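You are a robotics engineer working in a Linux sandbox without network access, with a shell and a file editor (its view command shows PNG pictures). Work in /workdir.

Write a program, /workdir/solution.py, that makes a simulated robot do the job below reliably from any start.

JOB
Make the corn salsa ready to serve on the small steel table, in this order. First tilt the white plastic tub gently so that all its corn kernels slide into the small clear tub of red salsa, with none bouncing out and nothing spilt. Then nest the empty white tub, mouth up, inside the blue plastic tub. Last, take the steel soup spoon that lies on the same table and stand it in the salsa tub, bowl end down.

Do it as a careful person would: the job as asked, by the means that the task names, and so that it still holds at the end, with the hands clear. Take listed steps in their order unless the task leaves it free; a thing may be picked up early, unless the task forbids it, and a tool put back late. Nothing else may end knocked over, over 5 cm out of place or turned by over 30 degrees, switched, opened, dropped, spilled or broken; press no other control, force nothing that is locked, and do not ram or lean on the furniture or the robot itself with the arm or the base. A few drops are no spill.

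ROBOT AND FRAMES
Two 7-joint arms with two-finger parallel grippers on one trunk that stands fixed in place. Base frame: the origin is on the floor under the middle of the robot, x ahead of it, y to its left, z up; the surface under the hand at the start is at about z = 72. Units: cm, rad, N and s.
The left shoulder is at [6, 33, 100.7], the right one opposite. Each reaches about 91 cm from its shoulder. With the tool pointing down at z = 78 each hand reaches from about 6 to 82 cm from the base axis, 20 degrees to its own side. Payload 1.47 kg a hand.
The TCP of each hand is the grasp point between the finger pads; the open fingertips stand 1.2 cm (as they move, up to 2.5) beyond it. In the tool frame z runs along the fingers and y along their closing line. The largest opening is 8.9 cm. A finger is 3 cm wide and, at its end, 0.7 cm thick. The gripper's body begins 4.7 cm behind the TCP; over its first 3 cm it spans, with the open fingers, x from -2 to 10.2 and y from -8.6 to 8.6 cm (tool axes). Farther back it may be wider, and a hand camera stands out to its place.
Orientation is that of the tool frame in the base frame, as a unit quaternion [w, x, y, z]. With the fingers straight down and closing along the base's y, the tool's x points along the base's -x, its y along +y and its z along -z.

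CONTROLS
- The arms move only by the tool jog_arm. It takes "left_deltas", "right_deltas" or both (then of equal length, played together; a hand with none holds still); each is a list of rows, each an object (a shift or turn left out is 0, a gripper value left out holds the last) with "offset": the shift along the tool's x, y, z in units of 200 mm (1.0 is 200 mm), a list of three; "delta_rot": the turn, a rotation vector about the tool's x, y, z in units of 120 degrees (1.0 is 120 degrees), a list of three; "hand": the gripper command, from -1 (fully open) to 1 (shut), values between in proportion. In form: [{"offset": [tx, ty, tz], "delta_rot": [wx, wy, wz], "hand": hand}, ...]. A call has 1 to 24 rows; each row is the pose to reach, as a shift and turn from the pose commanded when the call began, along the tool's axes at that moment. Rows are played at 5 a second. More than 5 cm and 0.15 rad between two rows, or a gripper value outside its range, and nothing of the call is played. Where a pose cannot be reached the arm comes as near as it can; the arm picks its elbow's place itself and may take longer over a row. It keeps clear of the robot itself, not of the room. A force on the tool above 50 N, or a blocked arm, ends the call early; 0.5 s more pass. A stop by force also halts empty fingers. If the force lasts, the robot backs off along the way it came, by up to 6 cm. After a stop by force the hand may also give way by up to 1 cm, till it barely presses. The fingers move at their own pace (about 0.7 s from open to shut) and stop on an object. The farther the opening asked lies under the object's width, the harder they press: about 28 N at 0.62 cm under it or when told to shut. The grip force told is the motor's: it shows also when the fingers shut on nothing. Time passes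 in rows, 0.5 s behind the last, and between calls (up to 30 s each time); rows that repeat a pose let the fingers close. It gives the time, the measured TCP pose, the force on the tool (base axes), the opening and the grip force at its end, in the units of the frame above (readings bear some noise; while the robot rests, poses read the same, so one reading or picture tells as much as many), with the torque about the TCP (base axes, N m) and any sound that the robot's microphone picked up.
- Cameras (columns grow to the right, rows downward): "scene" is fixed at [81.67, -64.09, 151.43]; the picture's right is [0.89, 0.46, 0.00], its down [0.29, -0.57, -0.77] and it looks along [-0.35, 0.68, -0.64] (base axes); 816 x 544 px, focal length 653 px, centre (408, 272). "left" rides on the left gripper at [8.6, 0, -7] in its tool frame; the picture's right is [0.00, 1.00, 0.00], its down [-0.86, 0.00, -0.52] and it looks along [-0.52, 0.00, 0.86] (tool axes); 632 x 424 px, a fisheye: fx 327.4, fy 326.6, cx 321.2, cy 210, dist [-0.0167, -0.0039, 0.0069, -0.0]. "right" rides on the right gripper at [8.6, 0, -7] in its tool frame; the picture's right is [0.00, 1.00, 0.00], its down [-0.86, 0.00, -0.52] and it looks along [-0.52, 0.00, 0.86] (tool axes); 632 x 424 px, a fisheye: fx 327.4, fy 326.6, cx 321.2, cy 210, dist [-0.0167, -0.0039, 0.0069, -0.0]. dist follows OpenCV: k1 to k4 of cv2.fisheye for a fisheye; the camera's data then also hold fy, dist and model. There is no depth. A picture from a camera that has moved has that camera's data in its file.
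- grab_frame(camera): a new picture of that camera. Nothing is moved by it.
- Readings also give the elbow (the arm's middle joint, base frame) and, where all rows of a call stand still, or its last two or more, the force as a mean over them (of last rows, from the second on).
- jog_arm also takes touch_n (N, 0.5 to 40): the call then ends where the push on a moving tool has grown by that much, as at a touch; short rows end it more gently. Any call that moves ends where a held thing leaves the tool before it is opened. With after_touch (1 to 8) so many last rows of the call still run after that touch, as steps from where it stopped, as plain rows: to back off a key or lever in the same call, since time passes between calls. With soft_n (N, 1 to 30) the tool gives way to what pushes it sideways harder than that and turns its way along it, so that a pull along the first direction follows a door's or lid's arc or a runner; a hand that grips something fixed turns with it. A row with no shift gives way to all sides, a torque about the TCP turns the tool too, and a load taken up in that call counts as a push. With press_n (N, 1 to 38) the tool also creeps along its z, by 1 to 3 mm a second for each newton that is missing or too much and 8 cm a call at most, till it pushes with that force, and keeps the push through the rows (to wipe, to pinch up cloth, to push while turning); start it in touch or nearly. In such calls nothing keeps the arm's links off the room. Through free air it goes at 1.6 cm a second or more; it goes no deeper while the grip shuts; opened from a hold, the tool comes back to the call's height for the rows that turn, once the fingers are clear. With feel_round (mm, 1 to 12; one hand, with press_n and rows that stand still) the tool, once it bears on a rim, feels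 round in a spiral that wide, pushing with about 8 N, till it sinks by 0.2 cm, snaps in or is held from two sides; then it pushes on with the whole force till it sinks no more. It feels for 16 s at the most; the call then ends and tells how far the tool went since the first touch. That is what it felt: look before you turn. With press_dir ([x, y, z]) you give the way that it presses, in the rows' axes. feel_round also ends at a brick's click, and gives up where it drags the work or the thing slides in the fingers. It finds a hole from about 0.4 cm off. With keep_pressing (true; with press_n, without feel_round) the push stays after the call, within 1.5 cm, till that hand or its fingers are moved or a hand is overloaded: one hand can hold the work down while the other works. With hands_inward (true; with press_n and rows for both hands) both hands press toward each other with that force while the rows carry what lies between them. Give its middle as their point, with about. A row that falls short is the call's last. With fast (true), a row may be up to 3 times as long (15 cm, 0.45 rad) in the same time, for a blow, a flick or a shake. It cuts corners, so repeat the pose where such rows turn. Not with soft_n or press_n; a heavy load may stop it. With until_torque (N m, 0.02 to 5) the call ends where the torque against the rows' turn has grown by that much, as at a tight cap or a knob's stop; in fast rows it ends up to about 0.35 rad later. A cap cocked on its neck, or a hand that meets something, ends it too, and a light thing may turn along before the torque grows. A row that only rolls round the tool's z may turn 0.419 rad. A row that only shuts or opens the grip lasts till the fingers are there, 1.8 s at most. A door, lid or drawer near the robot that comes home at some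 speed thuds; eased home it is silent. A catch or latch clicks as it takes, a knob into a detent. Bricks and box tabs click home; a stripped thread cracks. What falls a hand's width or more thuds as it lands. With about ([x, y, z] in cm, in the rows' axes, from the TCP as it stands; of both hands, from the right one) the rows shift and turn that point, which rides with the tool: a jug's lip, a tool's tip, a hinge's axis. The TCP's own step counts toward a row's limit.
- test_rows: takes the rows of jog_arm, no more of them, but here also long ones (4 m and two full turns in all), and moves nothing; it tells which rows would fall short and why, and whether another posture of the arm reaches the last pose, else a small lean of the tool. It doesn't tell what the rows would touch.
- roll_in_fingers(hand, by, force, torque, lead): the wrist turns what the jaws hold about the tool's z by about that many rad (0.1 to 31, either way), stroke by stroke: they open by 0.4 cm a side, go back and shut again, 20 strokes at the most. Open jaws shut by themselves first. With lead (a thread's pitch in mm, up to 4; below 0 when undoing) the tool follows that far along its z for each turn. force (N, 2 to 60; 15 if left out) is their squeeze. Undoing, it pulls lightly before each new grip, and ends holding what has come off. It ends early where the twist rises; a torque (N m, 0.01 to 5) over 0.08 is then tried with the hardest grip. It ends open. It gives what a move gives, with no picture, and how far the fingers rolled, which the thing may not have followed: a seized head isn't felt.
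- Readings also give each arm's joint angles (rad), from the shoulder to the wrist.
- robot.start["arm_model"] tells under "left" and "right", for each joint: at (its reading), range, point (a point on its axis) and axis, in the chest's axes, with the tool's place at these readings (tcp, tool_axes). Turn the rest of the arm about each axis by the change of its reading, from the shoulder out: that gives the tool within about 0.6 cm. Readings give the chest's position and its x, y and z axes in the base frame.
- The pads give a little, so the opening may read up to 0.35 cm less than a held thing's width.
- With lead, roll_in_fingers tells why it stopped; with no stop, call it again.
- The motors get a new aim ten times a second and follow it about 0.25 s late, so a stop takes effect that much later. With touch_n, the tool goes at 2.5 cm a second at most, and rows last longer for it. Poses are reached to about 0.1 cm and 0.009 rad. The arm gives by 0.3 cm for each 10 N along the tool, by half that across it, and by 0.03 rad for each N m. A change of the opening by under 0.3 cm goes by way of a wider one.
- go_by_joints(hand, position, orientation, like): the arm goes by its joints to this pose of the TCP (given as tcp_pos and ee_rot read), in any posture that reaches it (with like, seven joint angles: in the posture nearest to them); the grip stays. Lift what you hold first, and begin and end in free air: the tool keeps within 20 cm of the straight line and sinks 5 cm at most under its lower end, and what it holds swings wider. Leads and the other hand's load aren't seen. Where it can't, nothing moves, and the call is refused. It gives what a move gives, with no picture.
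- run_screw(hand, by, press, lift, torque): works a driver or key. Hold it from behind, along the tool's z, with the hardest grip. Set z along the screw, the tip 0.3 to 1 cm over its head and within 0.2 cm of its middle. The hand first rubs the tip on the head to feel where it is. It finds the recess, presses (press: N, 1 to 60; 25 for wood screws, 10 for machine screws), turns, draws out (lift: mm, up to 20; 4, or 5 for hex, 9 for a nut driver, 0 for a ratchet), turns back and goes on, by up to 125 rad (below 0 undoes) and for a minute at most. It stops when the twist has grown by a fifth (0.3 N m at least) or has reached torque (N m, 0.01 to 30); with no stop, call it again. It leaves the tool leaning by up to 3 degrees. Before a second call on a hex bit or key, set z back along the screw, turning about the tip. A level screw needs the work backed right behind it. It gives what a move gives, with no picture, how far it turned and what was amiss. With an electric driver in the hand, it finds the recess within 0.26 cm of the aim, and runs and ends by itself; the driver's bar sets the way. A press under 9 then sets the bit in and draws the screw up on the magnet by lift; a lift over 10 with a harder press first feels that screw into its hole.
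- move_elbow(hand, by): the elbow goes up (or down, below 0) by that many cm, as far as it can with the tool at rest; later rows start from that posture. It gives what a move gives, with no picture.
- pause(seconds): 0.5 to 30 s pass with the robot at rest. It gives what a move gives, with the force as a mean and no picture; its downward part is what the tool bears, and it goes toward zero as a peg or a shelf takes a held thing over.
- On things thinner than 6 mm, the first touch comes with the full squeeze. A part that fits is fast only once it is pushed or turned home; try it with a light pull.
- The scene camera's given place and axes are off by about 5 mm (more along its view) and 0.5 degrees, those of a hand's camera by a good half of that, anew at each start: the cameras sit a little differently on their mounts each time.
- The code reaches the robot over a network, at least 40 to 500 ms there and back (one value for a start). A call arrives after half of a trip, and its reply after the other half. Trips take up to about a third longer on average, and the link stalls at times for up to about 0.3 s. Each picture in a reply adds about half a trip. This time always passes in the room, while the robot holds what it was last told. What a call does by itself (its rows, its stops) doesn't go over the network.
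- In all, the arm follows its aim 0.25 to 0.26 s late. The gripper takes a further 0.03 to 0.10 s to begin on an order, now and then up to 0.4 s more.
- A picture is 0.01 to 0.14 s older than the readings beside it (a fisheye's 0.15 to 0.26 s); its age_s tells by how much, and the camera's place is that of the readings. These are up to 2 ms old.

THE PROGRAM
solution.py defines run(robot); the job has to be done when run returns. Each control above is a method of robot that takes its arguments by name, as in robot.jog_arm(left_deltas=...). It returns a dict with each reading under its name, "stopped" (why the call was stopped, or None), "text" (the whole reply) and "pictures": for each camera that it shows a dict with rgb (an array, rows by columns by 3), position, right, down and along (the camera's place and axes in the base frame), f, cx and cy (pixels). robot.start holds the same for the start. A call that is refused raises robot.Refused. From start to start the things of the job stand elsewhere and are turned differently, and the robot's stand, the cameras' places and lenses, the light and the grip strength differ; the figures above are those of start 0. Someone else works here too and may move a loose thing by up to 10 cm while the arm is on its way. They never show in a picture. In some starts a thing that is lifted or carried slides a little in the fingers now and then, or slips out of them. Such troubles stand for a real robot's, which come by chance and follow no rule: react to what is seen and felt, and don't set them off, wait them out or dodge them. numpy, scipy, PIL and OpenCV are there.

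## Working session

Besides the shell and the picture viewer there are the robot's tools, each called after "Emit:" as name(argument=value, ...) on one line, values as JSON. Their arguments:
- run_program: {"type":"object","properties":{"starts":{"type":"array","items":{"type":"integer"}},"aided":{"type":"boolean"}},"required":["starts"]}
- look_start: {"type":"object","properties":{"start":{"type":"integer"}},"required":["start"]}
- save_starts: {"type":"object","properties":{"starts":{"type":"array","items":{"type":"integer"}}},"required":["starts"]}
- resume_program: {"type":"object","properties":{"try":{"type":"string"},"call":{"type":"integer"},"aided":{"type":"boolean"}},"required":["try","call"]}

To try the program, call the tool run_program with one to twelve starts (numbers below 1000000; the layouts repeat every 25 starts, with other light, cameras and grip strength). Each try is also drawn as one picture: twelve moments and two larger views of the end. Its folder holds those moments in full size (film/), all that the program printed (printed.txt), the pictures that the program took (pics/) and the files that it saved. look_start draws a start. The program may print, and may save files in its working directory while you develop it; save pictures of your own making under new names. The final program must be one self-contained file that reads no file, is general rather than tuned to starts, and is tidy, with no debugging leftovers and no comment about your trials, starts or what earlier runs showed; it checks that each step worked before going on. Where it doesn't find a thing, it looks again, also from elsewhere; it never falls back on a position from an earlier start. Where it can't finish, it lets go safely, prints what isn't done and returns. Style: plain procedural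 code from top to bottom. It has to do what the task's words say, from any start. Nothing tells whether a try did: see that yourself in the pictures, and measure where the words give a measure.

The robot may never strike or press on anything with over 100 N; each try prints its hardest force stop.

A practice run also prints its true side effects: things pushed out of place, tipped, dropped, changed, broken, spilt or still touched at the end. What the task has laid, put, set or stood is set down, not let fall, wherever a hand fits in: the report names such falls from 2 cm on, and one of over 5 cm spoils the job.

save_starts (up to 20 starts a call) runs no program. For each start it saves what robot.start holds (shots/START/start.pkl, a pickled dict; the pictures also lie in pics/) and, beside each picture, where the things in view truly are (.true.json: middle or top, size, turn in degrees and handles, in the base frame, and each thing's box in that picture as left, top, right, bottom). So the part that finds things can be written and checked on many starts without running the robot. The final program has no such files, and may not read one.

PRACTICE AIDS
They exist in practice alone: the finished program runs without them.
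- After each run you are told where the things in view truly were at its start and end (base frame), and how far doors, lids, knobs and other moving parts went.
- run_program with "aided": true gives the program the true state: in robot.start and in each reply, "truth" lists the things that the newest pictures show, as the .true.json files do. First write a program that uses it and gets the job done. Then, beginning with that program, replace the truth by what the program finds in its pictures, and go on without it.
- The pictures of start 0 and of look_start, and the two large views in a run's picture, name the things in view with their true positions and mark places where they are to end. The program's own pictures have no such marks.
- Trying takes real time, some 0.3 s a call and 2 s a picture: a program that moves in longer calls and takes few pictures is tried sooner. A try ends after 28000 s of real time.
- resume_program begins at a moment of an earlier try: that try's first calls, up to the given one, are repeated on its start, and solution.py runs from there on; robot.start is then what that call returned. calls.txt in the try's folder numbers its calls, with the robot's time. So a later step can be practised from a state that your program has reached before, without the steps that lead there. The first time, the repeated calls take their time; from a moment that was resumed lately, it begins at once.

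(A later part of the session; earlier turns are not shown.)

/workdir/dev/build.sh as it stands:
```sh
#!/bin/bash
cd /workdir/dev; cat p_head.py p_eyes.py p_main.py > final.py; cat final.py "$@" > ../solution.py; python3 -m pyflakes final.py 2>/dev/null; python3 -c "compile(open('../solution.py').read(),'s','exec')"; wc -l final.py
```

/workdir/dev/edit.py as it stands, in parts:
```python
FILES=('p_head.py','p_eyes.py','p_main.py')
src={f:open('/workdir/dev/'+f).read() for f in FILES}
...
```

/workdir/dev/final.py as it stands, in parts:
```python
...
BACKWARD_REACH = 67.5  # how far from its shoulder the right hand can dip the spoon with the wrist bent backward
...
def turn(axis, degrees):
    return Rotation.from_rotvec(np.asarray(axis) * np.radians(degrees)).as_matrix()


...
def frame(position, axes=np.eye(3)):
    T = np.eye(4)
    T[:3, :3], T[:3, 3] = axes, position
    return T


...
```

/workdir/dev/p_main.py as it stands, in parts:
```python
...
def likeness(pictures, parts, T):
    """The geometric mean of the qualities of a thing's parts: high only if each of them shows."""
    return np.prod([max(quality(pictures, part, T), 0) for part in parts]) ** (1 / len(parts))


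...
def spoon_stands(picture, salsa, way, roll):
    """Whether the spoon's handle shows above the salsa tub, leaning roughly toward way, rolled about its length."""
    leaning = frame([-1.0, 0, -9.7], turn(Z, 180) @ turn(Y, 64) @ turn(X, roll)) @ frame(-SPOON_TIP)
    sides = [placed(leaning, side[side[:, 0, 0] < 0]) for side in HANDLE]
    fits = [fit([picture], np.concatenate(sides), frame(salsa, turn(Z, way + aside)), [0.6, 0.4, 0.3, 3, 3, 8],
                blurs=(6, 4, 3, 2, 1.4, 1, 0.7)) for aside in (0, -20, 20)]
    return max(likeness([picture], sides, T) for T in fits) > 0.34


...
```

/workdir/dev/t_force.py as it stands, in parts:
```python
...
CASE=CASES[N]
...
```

```bash
cd /workdir/dev; cat edit.py; python3 - <<'E'
s=open('p_main.py').read()
a='''frame(salsa, turn(Z, way + aside)), [0.6, 0.4, 0.3, 3, 3, 8],
                blurs=(6, 4, 3, 2, 1.4, 1, 0.7)) for aside in (0, -20, 20)]
    return max(likeness([picture], sides, T) for T in fits) > 0.34'''
b='''frame(salsa, turn(Z, way + aside)), [0.5, 0.3, 0.3, 2, 2, 4],
                blurs=(3, 2, 1.4, 1, 0.7)) for aside in range(-32, 33, 8)]
    return max(likeness([picture], sides, T) for T in fits) > 0.3'''
assert a in s
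open('p_main.py','w').write(s.replace(a,b))
E
cat > t_cases.py <<'E'

CASES={241:{'fwd':1},247:{'fwd':1},
 244:{('after','stand_spoon','salsa',1):(6,5),('before','stand_spoon','salsa',3):(-6,5)},
 248:{('before','stand_spoon','salsa',1):(6,5),('before','stand_spoon','salsa',2):(-6,5),('before','stand_spoon','salsa',3):(-6,-5)},
 228:{('before','pour_corn','salsa',1):(6,5),('before','pour_corn','salsa',2):(-6,5),('before','pour_corn','salsa',3):(-6,-5),('forget','blue tub'):1},
 232:{('before','stand_spoon','salsa',1):(6,5),('before','stand_spoon','salsa',2):(-6,5),('before','stand_spoon','salsa',3):(-6,-5),('forget','salsa'):1}}
E
cat > t_cases2.py <<'E'

if 'fwd' in CASE: BACKWARD_REACH=0
def stand_spoon(robot,f=_stand): f(robot)
E
sed -i '/^def stand_spoon(robot,f=stand_spoon):/,$d' t_force.py
echo "
if 'fwd' in CASE: BACKWARD_REACH=0" >> t_force.py; rm t_cases2.py; tail -5 t_force.py; ./build.sh p_log.py t_cases.py t_force.py
```

```text
FILES=('p_head.py','p_eyes.py','p_main.py')
src={f:open('/workdir/dev/'+f).read() for f in FILES}
def rep(a,b):
    n=[k for k in src if a in src[k]]; assert len(n)==1 and src[n[0]].count(a)==1,(a,n)
    src[n[0]]=src[n[0]].replace(a,b)
def save():
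    for f in FILES: open('/workdir/dev/'+f,'w').write(src[f])
            _move(robot,hand,blend(tcp(hand),goals[0],CASE[key]),**k); log('  FORCED slip')
            set_fingers(robot,hand,3); _move(robot,hand,raised(tcp(hand),6)); set_fingers(robot,hand,0)
    return _move(robot,hand,*goals,**k)

if 'fwd' in CASE: BACKWARD_REACH=0
846 final.py
```

Emit:
run_program(starts=[241,247,244,248,228,232], aided=true)

```text
start 241: the program ran to its end; ended at 273 s after 121 calls; force stops 0; side effects: none; picture: runs/050_start241/film.png
truly, at the start (base frame, cm): plastic tub middle [84.0, 27.0, 76.5], turned -1.0 degrees; salsa tub middle [59.9, -1.5, 77.1], turned -106.0 degrees; plastic tub middle [77.8, 4.0, 76.5], turned 75.0 degrees; soup spoon middle [47.6, -29.3, 72.9], turned 21.0 degrees; tostada middle [34.4, -7.1, 76.5], turned 30.0 degrees; tostada middle [34.8, -7.0, 75.8], turned -20.0 degrees; tostada middle [34.3, -6.6, 75.1], turned -70.0 degrees; tostada middle [34.8, -7.0, 74.4], turned -120.0 degrees; sealed chilli powder jar middle [26.0, 8.0, 81.5], turned 90.0 degrees; tostada middle [34.2, -7.1, 73.7], turned -170.0 degrees; tostada middle [34.9, -6.8, 73.0], turned 140.0 degrees; tostada middle [34.1, -6.9, 72.3], turned 90.0 degrees; sealed napkin pack middle [42.0, 10.5, 77.0], turned 102.0 degrees
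truly, at the end (base frame, cm): plastic tub middle [77.7, 3.9, 79.5], turned -28.0 degrees; salsa tub middle [59.9, -1.5, 77.1], turned -106.0 degrees; plastic tub middle [77.6, 3.9, 76.5], turned 75.0 degrees; soup spoon middle [61.3, 1.6, 80.2], turned -112.0 degrees; foil ball middle [51.0, 25.0, 74.3], turned 120.0 degrees; tortilla middle [66.3, -20.7, 72.2]; tostada middle [34.4, -7.1, 76.5], turned 30.0 degrees; tostada middle [34.8, -7.0, 75.8], turned -20.0 degrees; tostada middle [34.3, -6.6, 75.1], turned -70.0 degrees; tostada middle [34.8, -7.0, 74.4], turned -120.0 degrees; sealed napkin pack middle [42.0, 10.5, 77.0], turned 102.0 degrees; tostada middle [34.2, -7.1, 73.7], turned -170.0 degrees; tostada middle [34.9, -6.8, 73.0], turned 140.0 degrees; tostada middle [34.1, -6.9, 72.3], turned 90.0 degrees; sealed chilli powder jar middle [26.0, 8.0, 81.5], turned 90.0 degrees; green bucket middle [92.0, -24.0, 83.5], turned 140.0 degrees
truly, parts that move: bucket handle turns from 93 (shut) to -93 (open) degrees: 93 at the start, 93 to 93 on the way, 93 at the end
stand_spoon: the spoon is not where it was seen
The corn is in the salsa, the white tub is in the blue one, and the spoon stands in the salsa.

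start 247: the program ran to its end; ended at 221 s after 97 calls; force stops 0; side effects: none; picture: runs/050_start247/film.png
truly, at the start (base frame, cm): plastic tub middle [72.4, 27.1, 76.5], turned 123.0 degrees; salsa tub middle [52.9, -8.7, 77.1], turned -2.0 degrees; plastic tub middle [65.6, 6.5, 76.5], turned 161.0 degrees; soup spoon middle [28.3, -27.7, 72.9], turned 10.0 degrees; tostada middle [34.4, -7.1, 76.5], turned 30.0 degrees; sealed chilli powder jar middle [26.0, 8.0, 81.5], turned 90.0 degrees; tostada middle [34.8, -7.0, 75.8], turned -20.0 degrees; tostada middle [34.3, -6.6, 75.1], turned -70.0 degrees; tostada middle [34.8, -7.0, 74.4], turned -120.0 degrees; tostada middle [34.2, -7.1, 73.7], turned -170.0 degrees; tostada middle [34.9, -6.8, 73.0], turned 140.0 degrees; sealed napkin pack middle [42.0, 10.5, 77.0], turned 102.0 degrees
truly, at the end (base frame, cm): plastic tub middle [65.2, 6.4, 79.6], turned 100.0 degrees; salsa tub middle [52.9, -8.7, 77.1], turned -2.0 degrees; plastic tub middle [65.2, 6.4, 76.5], turned 157.0 degrees; soup spoon middle [53.9, -5.2, 80.4], turned -117.0 degrees; tostada middle [34.4, -7.1, 76.5], turned 30.0 degrees; tostada middle [34.8, -7.0, 75.8], turned -20.0 degrees; tostada middle [34.3, -6.6, 75.1], turned -70.0 degrees; foil ball middle [51.0, 25.0, 74.3], turned 120.0 degrees; tostada middle [34.8, -7.0, 74.4], turned -120.0 degrees; tostada middle [34.2, -7.1, 73.7], turned -170.0 degrees; tostada middle [34.9, -6.8, 73.0], turned 140.0 degrees; tortilla middle [66.3, -20.7, 72.2]; sealed napkin pack middle [42.0, 10.5, 77.0], turned 102.0 degrees; sealed chilli powder jar middle [26.0, 8.0, 81.5], turned 90.0 degrees
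truly, parts that move: bucket handle turns from 93 (shut) to -93 (open) degrees: 93 at the start, 93 to 93 on the way, 93 at the end
The corn is in the salsa, the white tub is in the blue one, and the spoon stands in the salsa.

start 244: the program ran to its end; ended at 242 s after 107 calls; force stops 0; side effects: none; picture: runs/050_start244/film.png
truly, at the start (base frame, cm): plastic tub middle [67.2, 22.8, 76.5], turned 177.0 degrees; salsa tub middle [52.5, -1.6, 77.1], turned 90.0 degrees; plastic tub middle [66.5, 6.3, 76.5], turned 6.0 degrees; soup spoon middle [32.0, -21.3, 72.9], turned -25.0 degrees; sealed chilli powder jar middle [26.0, 13.0, 81.5], turned 90.0 degrees; sealed napkin pack middle [42.0, 15.5, 77.0], turned 102.0 degrees; foil ball middle [51.0, 29.9, 74.3], turned 120.0 degrees; tostada middle [34.4, -2.1, 76.5], turned 30.0 degrees; tostada middle [34.8, -2.1, 75.8], turned -20.0 degrees; tostada middle [34.3, -1.6, 75.1], turned -70.0 degrees
truly, at the end (base frame, cm): plastic tub middle [66.4, 6.3, 79.6], turned 165.0 degrees; salsa tub middle [52.5, -1.6, 77.1], turned 90.0 degrees; plastic tub middle [66.3, 6.2, 76.5], turned 10.0 degrees; soup spoon middle [53.6, 1.6, 80.3], turned -110.0 degrees; tostada middle [34.4, -2.1, 76.5], turned 30.0 degrees; tostada middle [34.8, -2.1, 75.8], turned -20.0 degrees; foil ball middle [51.0, 29.9, 74.3], turned 120.0 degrees; tostada middle [34.3, -1.6, 75.1], turned -70.0 degrees; tostada middle [34.8, -2.0, 74.4], turned -120.0 degrees; tostada middle [34.2, -2.1, 73.7], turned -170.0 degrees; tostada middle [34.9, -1.8, 73.0], turned 140.0 degrees; tortilla middle [66.3, -15.7, 72.2]; sealed napkin pack middle [42.0, 15.5, 77.0], turned 102.0 degrees; sealed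 chilli powder jar middle [26.0, 13.0, 81.5], turned 90.0 degrees
truly, parts that move: bucket handle turns from 93 (shut) to -93 (open) degrees: 93 at the start, 93 to 93 on the way, 93 at the end
stand_spoon: the salsa is not where it was seen
stand_spoon: the salsa is not where it was seen
The corn is in the salsa, the white tub is in the blue one, and the spoon stands in the salsa.

start 248: the program ran to its end; ended at 312 s after 145 calls; force stops 0; side effects: none; picture: runs/050_start248/film.png
truly, at the start (base frame, cm): plastic tub middle [76.8, 31.5, 76.5], turned 1.0 degrees; salsa tub middle [52.7, -5.0, 77.1], turned -97.0 degrees; plastic tub middle [77.5, 5.1, 76.5], turned 94.0 degrees; soup spoon middle [48.2, -28.6, 72.9], turned 17.0 degrees; tostada middle [34.4, -7.1, 76.5], turned 30.0 degrees; tostada middle [34.8, -7.1, 75.8], turned -20.0 degrees; tostada middle [34.3, -6.6, 75.1], turned -70.0 degrees; tostada middle [34.8, -7.0, 74.4], turned -120.0 degrees; sealed chilli powder jar middle [26.0, 8.0, 81.5], turned 90.0 degrees; tostada middle [34.2, -7.1, 73.7], turned -170.0 degrees; tostada middle [34.9, -6.8, 73.0], turned 140.0 degrees; tostada middle [34.1, -6.9, 72.3], turned 90.0 degrees; sealed napkin pack middle [42.0, 10.5, 77.0], turned 102.0 degrees
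truly, at the end (base frame, cm): plastic tub middle [77.6, 5.2, 79.5], turned -38.0 degrees; salsa tub middle [52.7, -5.0, 77.1], turned -97.0 degrees; plastic tub middle [77.6, 5.2, 76.5], turned 94.0 degrees; soup spoon middle [54.1, -1.2, 80.8], turned -114.0 degrees; tostada middle [34.4, -7.1, 76.5], turned 30.0 degrees; tostada middle [34.8, -7.1, 75.8], turned -20.0 degrees; tostada middle [34.3, -6.6, 75.1], turned -70.0 degrees; tostada middle [34.8, -7.0, 74.4], turned -120.0 degrees; tostada middle [34.2, -7.1, 73.7], turned -170.0 degrees; tostada middle [34.9, -6.8, 73.0], turned 140.0 degrees; foil ball middle [51.0, 24.9, 74.3], turned 120.0 degrees; tostada middle [34.1, -6.9, 72.3], turned 90.0 degrees; tortilla middle [66.3, -20.7, 72.2]; sealed napkin pack middle [42.0, 10.5, 77.0], turned 102.0 degrees; sealed chilli powder jar middle [26.0, 8.0, 81.5], turned 90.0 degrees
truly, parts that move: bucket handle turns from 93 (shut) to -93 (open) degrees: 93 at the start, 93 to 93 on the way, 93 at the end
stand_spoon: the salsa is not where it was seen
stand_spoon: the salsa is not where it was seen
stand_spoon: the salsa is not where it was seen
The corn is in the salsa, the white tub is in the blue one, and the spoon stands in the salsa.

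start 228: the program ran to its end; ended at 283 s after 124 calls; force stops 0; side effects: none; picture: runs/050_start228/film.png
truly, at the start (base frame, cm): plastic tub middle [82.6, 29.8, 76.5], turned 130.0 degrees; salsa tub middle [69.6, -2.0, 77.1], turned 3.0 degrees; plastic tub middle [77.0, 12.0, 76.5], turned 90.0 degrees; soup spoon middle [43.7, -22.0, 72.9], turned 146.0 degrees; sealed chilli powder jar middle [31.0, 13.0, 81.5], turned 90.0 degrees; tostada middle [39.4, -2.1, 76.5], turned 30.0 degrees; tostada middle [39.8, -2.0, 75.8], turned -20.0 degrees; tostada middle [39.3, -1.6, 75.1], turned -70.0 degrees; tostada middle [39.8, -2.0, 74.4], turned -120.0 degrees; sealed napkin pack middle [47.0, 15.5, 77.0], turned 102.0 degrees; tostada middle [39.2, -2.1, 73.7], turned -170.0 degrees; tostada middle [39.9, -1.8, 73.0], turned 140.0 degrees; tostada middle [39.1, -1.9, 72.3], turned 90.0 degrees
truly, at the end (base frame, cm): plastic tub middle [76.8, 11.9, 79.5], turned 110.0 degrees; salsa tub middle [69.6, -2.0, 77.1], turned 3.0 degrees; plastic tub middle [76.7, 11.9, 76.5], turned 85.0 degrees; soup spoon middle [71.1, 1.1, 80.3], turned -115.0 degrees; tortilla middle [71.3, -15.7, 72.2]; foil ball middle [56.0, 30.0, 74.3], turned 120.0 degrees; sealed napkin pack middle [47.0, 15.5, 77.0], turned 102.0 degrees; tostada middle [39.4, -2.1, 76.5], turned 30.0 degrees; tostada middle [39.8, -2.0, 75.8], turned -20.0 degrees; tostada middle [39.3, -1.6, 75.1], turned -70.0 degrees; tostada middle [39.8, -2.0, 74.4], turned -120.0 degrees; green bucket middle [97.0, -19.0, 83.5], turned 140.0 degrees; tostada middle [39.2, -2.1, 73.7], turned -170.0 degrees; sealed chilli powder jar middle [31.0, 13.0, 81.5], turned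 90.0 degrees; tostada middle [39.9, -1.8, 73.0], turned 140.0 degrees; tostada middle [39.1, -1.9, 72.3], turned 90.0 degrees
truly, parts that move: bucket handle turns from 93 (shut) to -93 (open) degrees: 93 at the start, 93 to 93 on the way, 93 at the end
pour_corn: the salsa is not where it was seen
pour_corn: the salsa is not where it was seen
pour_corn: the salsa is not where it was seen
The corn is in the salsa, the white tub is in the blue one, and the spoon stands in the salsa.

start 232: the program ran to its end; ended at 347 s after 165 calls; force stops 0; side effects: none; picture: runs/050_start232/film.png
truly, at the start (base frame, cm): plastic tub middle [91.4, 24.2, 76.5], turned 31.0 degrees; salsa tub middle [61.2, -3.1, 77.1], turned 0.0 degrees; plastic tub middle [81.2, 5.7, 76.5], turned 14.0 degrees; soup spoon middle [33.3, -30.4, 72.9], turned -149.0 degrees; sealed chilli powder jar middle [31.0, 3.0, 81.5], turned 90.0 degrees; tostada middle [39.5, -12.1, 76.5], turned 30.0 degrees; tostada middle [39.8, -12.0, 75.8], turned -20.0 degrees; sealed napkin pack middle [47.0, 5.5, 77.0], turned 102.0 degrees; tostada middle [39.3, -11.6, 75.1], turned -70.0 degrees; tostada middle [39.8, -12.0, 74.4], turned -120.0 degrees; tostada middle [39.2, -12.1, 73.7], turned -170.0 degrees; foil ball middle [56.0, 20.0, 74.3], turned 120.0 degrees; tostada middle [39.9, -11.8, 73.0], turned 140.0 degrees
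truly, at the end (base frame, cm): plastic tub middle [80.7, 6.0, 79.6], turned 10.0 degrees; salsa tub middle [61.2, -3.1, 77.1], turned 0.0 degrees; plastic tub middle [80.7, 6.0, 76.5], turned 14.0 degrees; soup spoon middle [62.8, 0.2, 80.5], turned -112.0 degrees; tostada middle [39.5, -12.1, 76.5], turned 30.0 degrees; tostada middle [39.8, -12.0, 75.8], turned -20.0 degrees; tostada middle [39.3, -11.6, 75.1], turned -70.0 degrees; sealed napkin pack middle [47.0, 5.5, 77.0], turned 102.0 degrees; tostada middle [39.8, -12.0, 74.4], turned -120.0 degrees; tostada middle [39.2, -12.1, 73.7], turned -170.0 degrees; tostada middle [39.9, -11.8, 73.0], turned 140.0 degrees; foil ball middle [56.0, 20.0, 74.3], turned 120.0 degrees; tostada middle [39.1, -11.9, 72.3], turned 90.0 degrees; tortilla middle [71.3, -25.7, 72.2]; sealed chilli powder jar middle [31.0, 3.0, 81.5], turned 90.0 degrees
truly, parts that move: bucket handle turns from 93 (shut) to -93 (open) degrees: 93 at the start, 93 to 93 on the way, 93 at the end
stand_spoon: the salsa is not where it was seen
stand_spoon: the salsa is not where it was seen
stand_spoon: the salsa is not where it was seen
stand_spoon: the spoon is not in the fingers
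The corn is in the salsa, the white tub is in the blue one, and the spoon stands in the salsa.
```

```bash
cd /workdir; python3 dev/digest.py runs/050_*; echo; grep -v '^PIC' runs/050_start241/log.txt | grep -n 'likeness\|FAIL' | cut -c1-170; echo; grep -v '^PIC' runs/050_start232/log.txt | sed -n '/put_back/,$p' | cut -c1-200 | head -60
```

```text
050_start228 | white q0.47 e0.5 | blue q0.71 e0.1 | salsa q0.00 e0.4 | hold q0.32 lean 35..34 e0.3 | corn TTTTFF | nested 0.31 [-0.13  0.11  3.06] | spoon S0.40/0.16 0.46 0.43 0.30 up0.54 | tilt 63
    > pour_corn: the salsa is not where it was seen
    > pour_corn: the salsa is not where it was seen
    > pour_corn: the salsa is not where it was seen
050_start232 | white q0.59 e0.4 | blue q0.78 e0.1 | salsa q0.00 e0.7 | hold q0.32 lean 31..22 e0.6 | corn TFF | nested 0.3 [-0.6  -0.32  3.35] | spoon S0.25/0.16 0.37 0.39 0.33 S0.23/0.15 0.38 0.37 0.40 S0.22/0.16 0.40 0.33 0.26 up0.54 | tilt 64
     127 jog right 276.5 [37.29, -27.87, 82.49] w 0.03 q [0.1, -0.1, 0.1, 2.6, -0.1, 0.8, -0.3] elb [7, -32, 131] F [-0.8, -0.7, -0.6] take_spoon<stand_spoon stopped in row 10 (right hand): the held thing left the tool; the commanded p
    > stand_spoon: the salsa is not where it was seen
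    > stand_spoon: the salsa is not where it was seen
    > stand_spoon: the salsa is not where it was seen
    > stand_spoon: the spoon is not in the fingers
050_start241 | white q0.54 e0.5 | blue q0.77 e0.3 | salsa q0.53 e0.4 | hold q0.35 lean 35..28 e0.3 | corn TFF | nested 0.3 [-0.18 -0.6   3.12] | spoon S0.42/0.13 0.46 0.47 0.00 S0.37/0.13 0.37 0.37 0.35 up0.58 | tilt 65
    > stand_spoon: the spoon is not where it was seen
050_start244 | white q0.43 e0.1 | blue q0.77 e0.2 | salsa q0.00 e1.1 | hold q0.36 lean 34..34 e0.2 | corn TFF | nested 0.32 [-0.15  0.11  3.12] | spoon S0.24/0.16 0.48 0.48 0.44 up0.66 | tilt 62
    > stand_spoon: the salsa is not where it was seen
    > stand_spoon: the salsa is not where it was seen
050_start247 | white q0.46 e0.2 | blue q0.73 e0.2 | salsa q0.45 e0.8 | hold q0.34 lean 35..34 e0.3 | corn TFF | nested 0.28 [-0.16  0.15  3.05] | spoon S0.24/0.13 0.45 0.49 0.46 up0.43 | tilt 63
050_start248 | white q0.53 e0.5 | blue q0.68 e0.2 | salsa q0.00 e0.7 | hold q0.34 lean 33..17 e0.5 | corn TFF | nested 0.27 [-0.2  -0.38  3.28] | spoon S0.31/0.12 0.44 0.43 0.35 S0.33/0.12 0.49 0.46 0.33 up0.60 | tilt 68
    > stand_spoon: the salsa is not where it was seen
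    > stand_spoon: the salsa is not where it was seen
    > stand_spoon: the salsa is not where it was seen

80:  likeness 0.42 [ 47.6 -29.3  72.1] 21 [[[47.6, -29.3, 72.9], 0, 21.0]]
81:  likeness 0.13 [ 52.1 -28.2  72.2] 16 [[[47.6, -29.3, 72.9], 0, 21.0]]
82:  likeness 0.08 [ 43.4 -30.5  72.2] -167 [[[47.6, -29.3, 72.9], 0, 21.0]]
83:  likeness 0.11 [ 48.3 -32.7  71.6] 12 [[[47.6, -29.3, 72.9], 0, 21.0]]
84:  likeness 0.11 [ 51.5 -26.9  72.1] 27 [[[47.6, -29.3, 72.9], 0, 21.0]]
85:  likeness 0.11 [ 46.1 -32.7  71.8] 13 [[[47.6, -29.3, 72.9], 0, 21.0]]
90:  likeness 0.46 [ 47.5 -29.4  72.2] 21 [[[47.6, -29.3, 72.9], 0, 21.0]]
92:  likeness 0.47 [ 47.5 -29.4  72.3] 21 [[[47.6, -29.3, 72.9], 0, 21.0]]
94:  likeness 0.00 [ 49.8 -28.2  70.2] 24 [[[46.6, -21.0, 72.9], 17, 30.0]]
102:  likeness 0.37 [ 46.6 -21.   72.1] 29 [[[46.6, -21.0, 72.9], 17, 30.0]]
103:  likeness 0.13 [ 41.2 -23.9  72.1] -153 [[[46.6, -21.0, 72.9], 17, 30.0]]
104:  likeness 0.13 [ 50.5 -20.   72.4] 14 [[[46.6, -21.0, 72.9], 17, 30.0]]
105:  likeness 0.11 [ 47.8 -32.6  71.8] 167 [[[46.6, -21.0, 72.9], 17, 30.0]]
106:  likeness 0.11 [ 42.6 -32.6  72.3] 167 [[[46.6, -21.0, 72.9], 17, 30.0]]
107:  likeness 0.12 [ 49.  -20.   71.9] -170 [[[46.6, -21.0, 72.9], 17, 30.0]]
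112:  likeness 0.37 [ 46.6 -21.1  72.1] 28 [[[46.6, -21.0, 72.9], 17, 30.0]]
114:  likeness 0.37 [ 46.6 -21.2  72. ] 28 [[[46.6, -21.0, 72.9], 17, 30.0]]
116:  likeness 0.35 [ 46.6 -21.2  71.6] 28 [[[46.6, -21.0, 72.9], 17, 30.0]]
133:  likeness 0.06 [60.7 -0.6 81. ] 18 [[[61.3, 1.6, 80.2], 65, -112.0]]
134:  likeness 0.00 [60.  -0.5 79.9] 52 [[[61.3, 1.6, 80.2], 65, -112.0]]
135:  likeness 0.57 [59.5 -0.6 82. ] 57 [[[61.3, 1.6, 80.2], 65, -112.0]]
136:  likeness 0.58 [59.1 -0.7 82.5] 53 [[[61.3, 1.6, 80.2], 65, -112.0]]
137:  likeness 0.57 [59.4 -0.5 82. ] 55 [[[61.3, 1.6, 80.2], 65, -112.0]]
138:  likeness 0.56 [59.7 -0.7 81.7] 60 [[[61.3, 1.6, 80.2], 65, -112.0]]
139:  likeness 0.54 [59.8 -1.2 82.4] 65 [[[61.3, 1.6, 80.2], 65, -112.0]]
140:  likeness 0.09 [59.6 -1.  81.2] 72 [[[61.3, 1.6, 80.2], 65, -112.0]]
141:  likeness 0.49 [60.1 -1.3 81.9] 70 [[[61.3, 1.6, 80.2], 65, -112.0]]

99 jog right 218.1 [36.7, -28.25, 88.87] w 1.07 q [0.3, -0.3, -0.1, 2.6, -0.1, 1.1, -0.3] elb [2, -35, 130] F [0.2, -0.2, -0.8] swing<put_back 
100 jog right 223.5 [36.72, -28.26, 79.28] w 1.07 q [0.3, -0.1, -0.1, 2.7, -0.1, 0.7, -0.3] elb [10, -33, 130] F [0.5, 0.1, -1.1] put_back 
101 jog right 226.8 [36.84, -28.28, 74.87] w 1.07 q [0.3, 0.1, -0.1, 2.7, -0.1, 0.5, -0.3] elb [13, -31, 129] F [0.0, -1.3, 2.4] put_back stopped in row 13 (right hand): the force on the tool changed 
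102 jog right 228.4 [36.85, -28.27, 74.88] w 2.92 q [0.3, 0.1, -0.1, 2.7, -0.1, 0.5, -0.3] elb [13, -31, 129] F [0.2, 0.1, -0.2] back_off<put_back 
103 jog right 232.9 [36.99, -28.22, 98.94] w 2.92 q [0.3, -0.4, -0.1, 2.4, -0.1, 1.4, -0.3] elb [-1, -35, 130] F [-0.4, 0.5, 1.0] back_off<put_back 
104 jog right 235.7 [43.86, -28.06, 106.07] w 2.92 q [0.4, -0.8, -0.4, 2.6, 0.2, 0.8, -0.8] elb [-9, -41, 125] F [0.1, 0.7, 0.3] swing<search<search<take_spoon<stand_spoon 
  match salsa q 0.43 ([61.36, -2.96, 82.74], [0.16, 0.14])
106 jog right 238.4 [43.86, -28.04, 105.98] w 8.89 q [0.4, -0.8, -0.4, 2.6, 0.2, 0.7, -0.8] elb [-9, -42, 125] F [1.1, 0.4, -0.7] search_spoon<take_spoon<stand_spoon 
107 jog right 241.0 [44.12, -19.9, 94.13] w 8.89 q [0.1, -0.4, 0.3, 2.6, 0.0, 0.7, 0.3] elb [0, -32, 130] F [-0.6, 1.0, 0.8] swing<search_spoon<take_spoon<stand_spoon 
109 jog right 242.9 [42.05, -27.02, 90.01] w 8.89 q [0.0, -0.5, 0.2, 2.9, -0.0, 0.3, 0.2] elb [-4, -33, 129] F [-0.5, 0.2, 0.4] swing<search_spoon<take_spoon<stand_spoon 
111 jog right 246.2 [37.86, -32.04, 91.92] w 8.89 q [0.4, -0.8, -0.6, 2.8, -0.1, 0.7, -1.0] elb [-9, -43, 125] F [0.1, 0.4, 0.4] swing<search_spoon<take_spoon<stand_spoon 
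113 jog right 251.1 [37.98, -21.98, 93.91] w 8.89 q [-0.2, -0.6, 0.6, 2.7, 0.1, 0.9, 1.2] elb [-7, -28, 127] F [-0.1, -0.1, -1.2] swing<search_spoon<take_spoon<stand_spoon 
  likeness 0.23 [ 34.1 -30.   72.3] -149 [[[33.9, -30.1, 72.9], 0, -149.0]]
  likeness 0.15 [ 26.1 -14.8  71.9] 76 [[[33.9, -30.1, 72.9], 0, -149.0]]
  likeness 0.11 [ 43.8 -17.8  71.6] -134 [[[33.9, -30.1, 72.9], 0, -149.0]]
  likeness 0.14 [ 26.1 -26.6  71.6] -86 [[[33.9, -30.1, 72.9], 0, -149.0]]
  likeness 0.10 [ 46.9 -13.8  71.9] -104 [[[33.9, -30.1, 72.9], 0, -149.0]]
  likeness 0.12 [ 24.9 -18.   72.1] 99 [[[33.9, -30.1, 72.9], 0, -149.0]]
115 jog right 255.3 [38.04, -22.14, 101.96] w 8.89 q [-0.2, -0.7, 0.6, 2.5, 0.0, 1.1, 1.1] elb [-9, -28, 126] F [0.7, -0.3, -0.8] take_spoon<stand_spoon 
116 jog right 257.3 [38.04, -22.13, 101.95] w 2.86 q [-0.2, -0.7, 0.6, 2.5, 0.0, 1.1, 1.1] elb [-9, -28, 126] F [-0.1, 0.3, 0.1] take_spoon<stand_spoon 
119 jog right 262.1 [37.28, -27.99, 89.03] w 2.86 q [0.1, -0.3, 0.1, 2.5, -0.0, 1.1, -0.3] elb [2, -33, 130] F [0.1, -0.5, 0.6] take_spoon<stand_spoon 
  likeness 0.38 [ 34.1 -30.1  72.1] -148 [[[33.9, -30.1, 72.9], 0, -149.0]]
121 jog right 265.6 [37.29, -28.05, 82.65] w 2.86 q [0.1, -0.1, 0.1, 2.6, -0.1, 0.8, -0.3] elb [7, -32, 130] F [-0.2, -0.7, 0.0] take_spoon<stand_spoon 
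  likeness 0.37 [ 34.1 -30.   72. ] -148 [[[33.9, -30.1, 72.9], 0, -149.0]]
123 jog right 268.9 [37.24, -28.1, 77.23] w 2.86 q [0.1, 0.0, 0.1, 2.7, -0.1, 0.6, -0.3] elb [11, -32, 130] F [-0.3, -0.1, 0.7] take_spoon<stand_spoon 
  likeness 0.40 [ 34.1 -30.   72.2] -148 [[[33.9, -30.1, 72.9], 0, -149.0]]
125 jog right 272.4 [37.32, -28.1, 74.71] w 2.86 q [0.1, 0.1, 0.1, 2.7, -0.1, 0.5, -0.3] elb [14, -32, 129] F [-0.9, -0.4, -1.1] take_spoon<stand_spoon stopped in row 12 (right hand): the force on the
126 jog right 274.0 [37.33, -28.09, 74.72] w 1.03 q [0.1, 0.1, 0.1, 2.7, -0.1, 0.5, -0.3] elb [14, -32, 129] F [-0.4, 1.0, 1.2] take_spoon<stand_spoon 
127 jog right 276.5 [37.29, -27.87, 82.49] w 0.03 q [0.1, -0.1, 0.1, 2.6, -0.1, 0.8, -0.3] elb [7, -32, 131] F [-0.8, -0.7, -0.6] take_spoon<stand_spoon stopped in row 10 (right hand): the held thing 
128 jog right 277.9 [37.25, -27.88, 82.45] w 0.03 q [0.1, -0.1, 0.1, 2.6, -0.1, 0.8, -0.3] elb [7, -32, 130] F [-0.4, -0.2, -0.5] check_grip<take_spoon<stand_spoon 
129 jog right 279.6 [37.25, -27.88, 82.45] w 2.87 q [0.1, -0.1, 0.1, 2.6, -0.1, 0.8, -0.3] elb [7, -32, 130] F [-0.4, -0.2, 0.3] back_off 
130 jog right 283.1 [37.17, -27.93, 98.99] w 2.87 q [0.1, -0.4, 0.1, 2.3, -0.0, 1.4, -0.4] elb [-1, -34, 130] F [0.0, 0.5, -0.5] back_off 
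131 jog right 285.3 [37.17, -27.92, 98.98] w 8.89 q [0.1, -0.4, 0.1, 2.3, -0.0, 1.4, -0.4] elb [-1, -34, 130] F [0.8, 0.0, 0.9] search_spoon<take_spoon<stand_spoon 
132 jog right 287.8 [43.99, -19.87, 94.13] w 8.89 q [0.1, -0.4, 0.3, 2.6, 0.0, 0.7, 0.3] elb [0, -32, 130] F [-0.1, 0.4, 0.8] swing<search_spoon<take_spoon<stand_spoon 
134 jog right 289.7 [41.96, -27.01, 89.79] w 8.89 q [0.0, -0.5, 0.2, 2.9, 0.0, 0.3, 0.2] elb [-4, -32, 129] F [0.2, 0.0, 0.2] swing<search_spoon<take_spoon<stand_spoon 
136 jog right 293.0 [38.03, -32.04, 92.11] w 8.89 q [0.4, -0.7, -0.6, 2.8, -0.0, 0.7, -1.1] elb [-8, -42, 125] F [0.6, 0.9, -0.5] swing<search_spoon<take_spoon<stand_spoon 
138 jog right 297.9 [38.04, -21.97, 93.96] w 8.89 q [-0.2, -0.6, 0.7, 2.7, 0.1, 0.9, 1.1] elb [-7, -27, 126] F [0.1, 0.4, 0.0] swing<search_spoon<take_spoon<stand_spoon 
  likeness 0.22 [ 34.5 -29.6  72. ] -149 [[[34.3, -29.7, 72.9], 4, -148.0]]
  likeness 0.15 [ 26.1 -14.8  71.9] 76 [[[34.3, -29.7, 72.9], 4, -148.0]]
  likeness 0.16 [ 30.9 -10.2  71.8] 89 [[[34.3, -29.7, 72.9], 4, -148.0]]
  likeness 0.10 [ 43.8 -17.8  71.6] -134 [[[34.3, -29.7, 72.9], 4, -148.0]]
  likeness 0.10 [ 46.8 -13.8  71.5] -104 [[[34.3, -29.7, 72.9], 4, -148.0]]
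  likeness 0.10 [ 39.7 -19.3  72.3] -177 [[[34.3, -29.7, 72.9], 4, -148.0]]
140 jog right 302.1 [38.16, -22.04, 101.84] w 8.89 q [-0.2, -0.7, 0.6, 2.5, 0.1, 1.1, 1.1] elb [-9, -27, 126] F [0.3, 1.0, 0.0] take_spoon<stand_spoon 
141 jog right 304.0 [38.16, -22.03, 101.83] w 2.9 q [-0.2, -0.7, 0.6, 2.5, 0.1, 1.1, 1.1] elb [-9, -27, 126] F [0.2, -0.3, 0.1] take_spoon<stand_spoon 
144 jog right 308.7 [37.58, -27.68, 88.88] w 2.9 q [0.1, -0.3, 0.1, 2.5, -0.0, 1.0, -0.3] elb [3, -32, 130] F [0.4, 0.6, -0.2] take_spoon<stand_spoon 
  likeness 0.40 [ 34.5 -29.6  72.2] -148 [[[34.3, -29.7, 72.9], 4, -148.0]]
146 jog right 312.2 [37.58, -27.49, 82.7] w 2.9 q [0.1, -0.1, 0.1, 2.6, -0.1, 0.8, -0.3] elb [7, -32, 130] F [1.2, 0.2, -0.4] take_spoon<stand_spoon 
  likeness 0.33 [ 34.4 -29.7  72. ] -148 [[[34.3, -29.7, 72.9], 4, -148.0]]
148 jog right 315.6 [37.69, -27.8, 77.16] w 2.9 q [0.1, 0.0, 0.1, 2.6, -0.1, 0.6, -0.3] elb [12, -32, 130] F [0.0, -0.2, 0.6] take_spoon<stand_spoon 
  likeness 0.26 [ 34.5 -29.6  72.3] -149 [[[34.3, -29.7, 72.9], 4, -148.0]]
150 jog right 319.1 [37.62, -27.69, 74.74] w 2.9 q [0.1, 0.1, 0.1, 2.6, -0.2, 0.5, -0.2] elb [14, -32, 129] F [-0.2, 0.1, -0.4] take_spoon<stand_spoon stopped in row 12 (right hand): the force on the 
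151 jog right 321.0 [37.62, -27.68, 74.75] w 1.03 q [0.1, 0.1, 0.1, 2.6, -0.2, 0.5, -0.2] elb [14, -32, 129] F [0.1, 0.1, 1.3] take_spoon<stand_spoon 
152 jog right 323.8 [37.57, -27.62, 83.71] w 1.03 q [0.1, -0.2, 0.1, 2.6, -0.1, 0.9, -0.3] elb [7, -32, 130] F [1.1, -0.3, -1.3] take_spoon<stand_spoon 
153 jog right 326.1 [37.58, -27.55, 96.87] w 1.03 q [0.1, -0.4, 0.1, 2.4, -0.0, 1.3, -0.4] elb [0, -33, 130] F [-0.2, -0.1, -0.3] take_spoon<stand_spoon 
154 jog right 329.1 [57.48, -10.71, 100.17] w 1.03 q [0.3, 0.0, -0.0, 2.1, 0.8, 0.7, -1.4] elb [11, -31, 130] F [-0.1, 0.5, -0.6] swing<stand_spoon 
  match salsa q 0.59 ([61.21, -2.99, 83.12], [0.01, 0.11])
156 jog right 330.8 [59.0, -7.51, 95.73] w 1.03 q [0.3, 0.2, 0.0, 2.1, 0.9, 0.6, -1.5] elb [15, -30, 129] F [0.5, 0.8, -0.9] swing<stand_spoon 
  match salsa q 0.47 ([61.24, -2.95, 83.15], [0.04, 0.15])
158 jog right 333.1 [61.9, -1.87, 96.65] w 1.03 q [0.2, 0.3, 0.1, 2.0, 1.8, 0.7, -2.2] elb [18, -29, 128] F [0.9, 1.0, -1.6] stand_spoon 
```

```bash
cd /workdir/dev; ./build.sh; cmp final.py ../solution.py && cp final.py final_v50.py; grep -n 'truth\|open(\|import ' ../solution.py; awk 'length>125' ../solution.py | wc -l
```

```text
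846 final.py
6:import cv2
7:import numpy as np
8:from scipy.spatial.transform import Rotation
0
```

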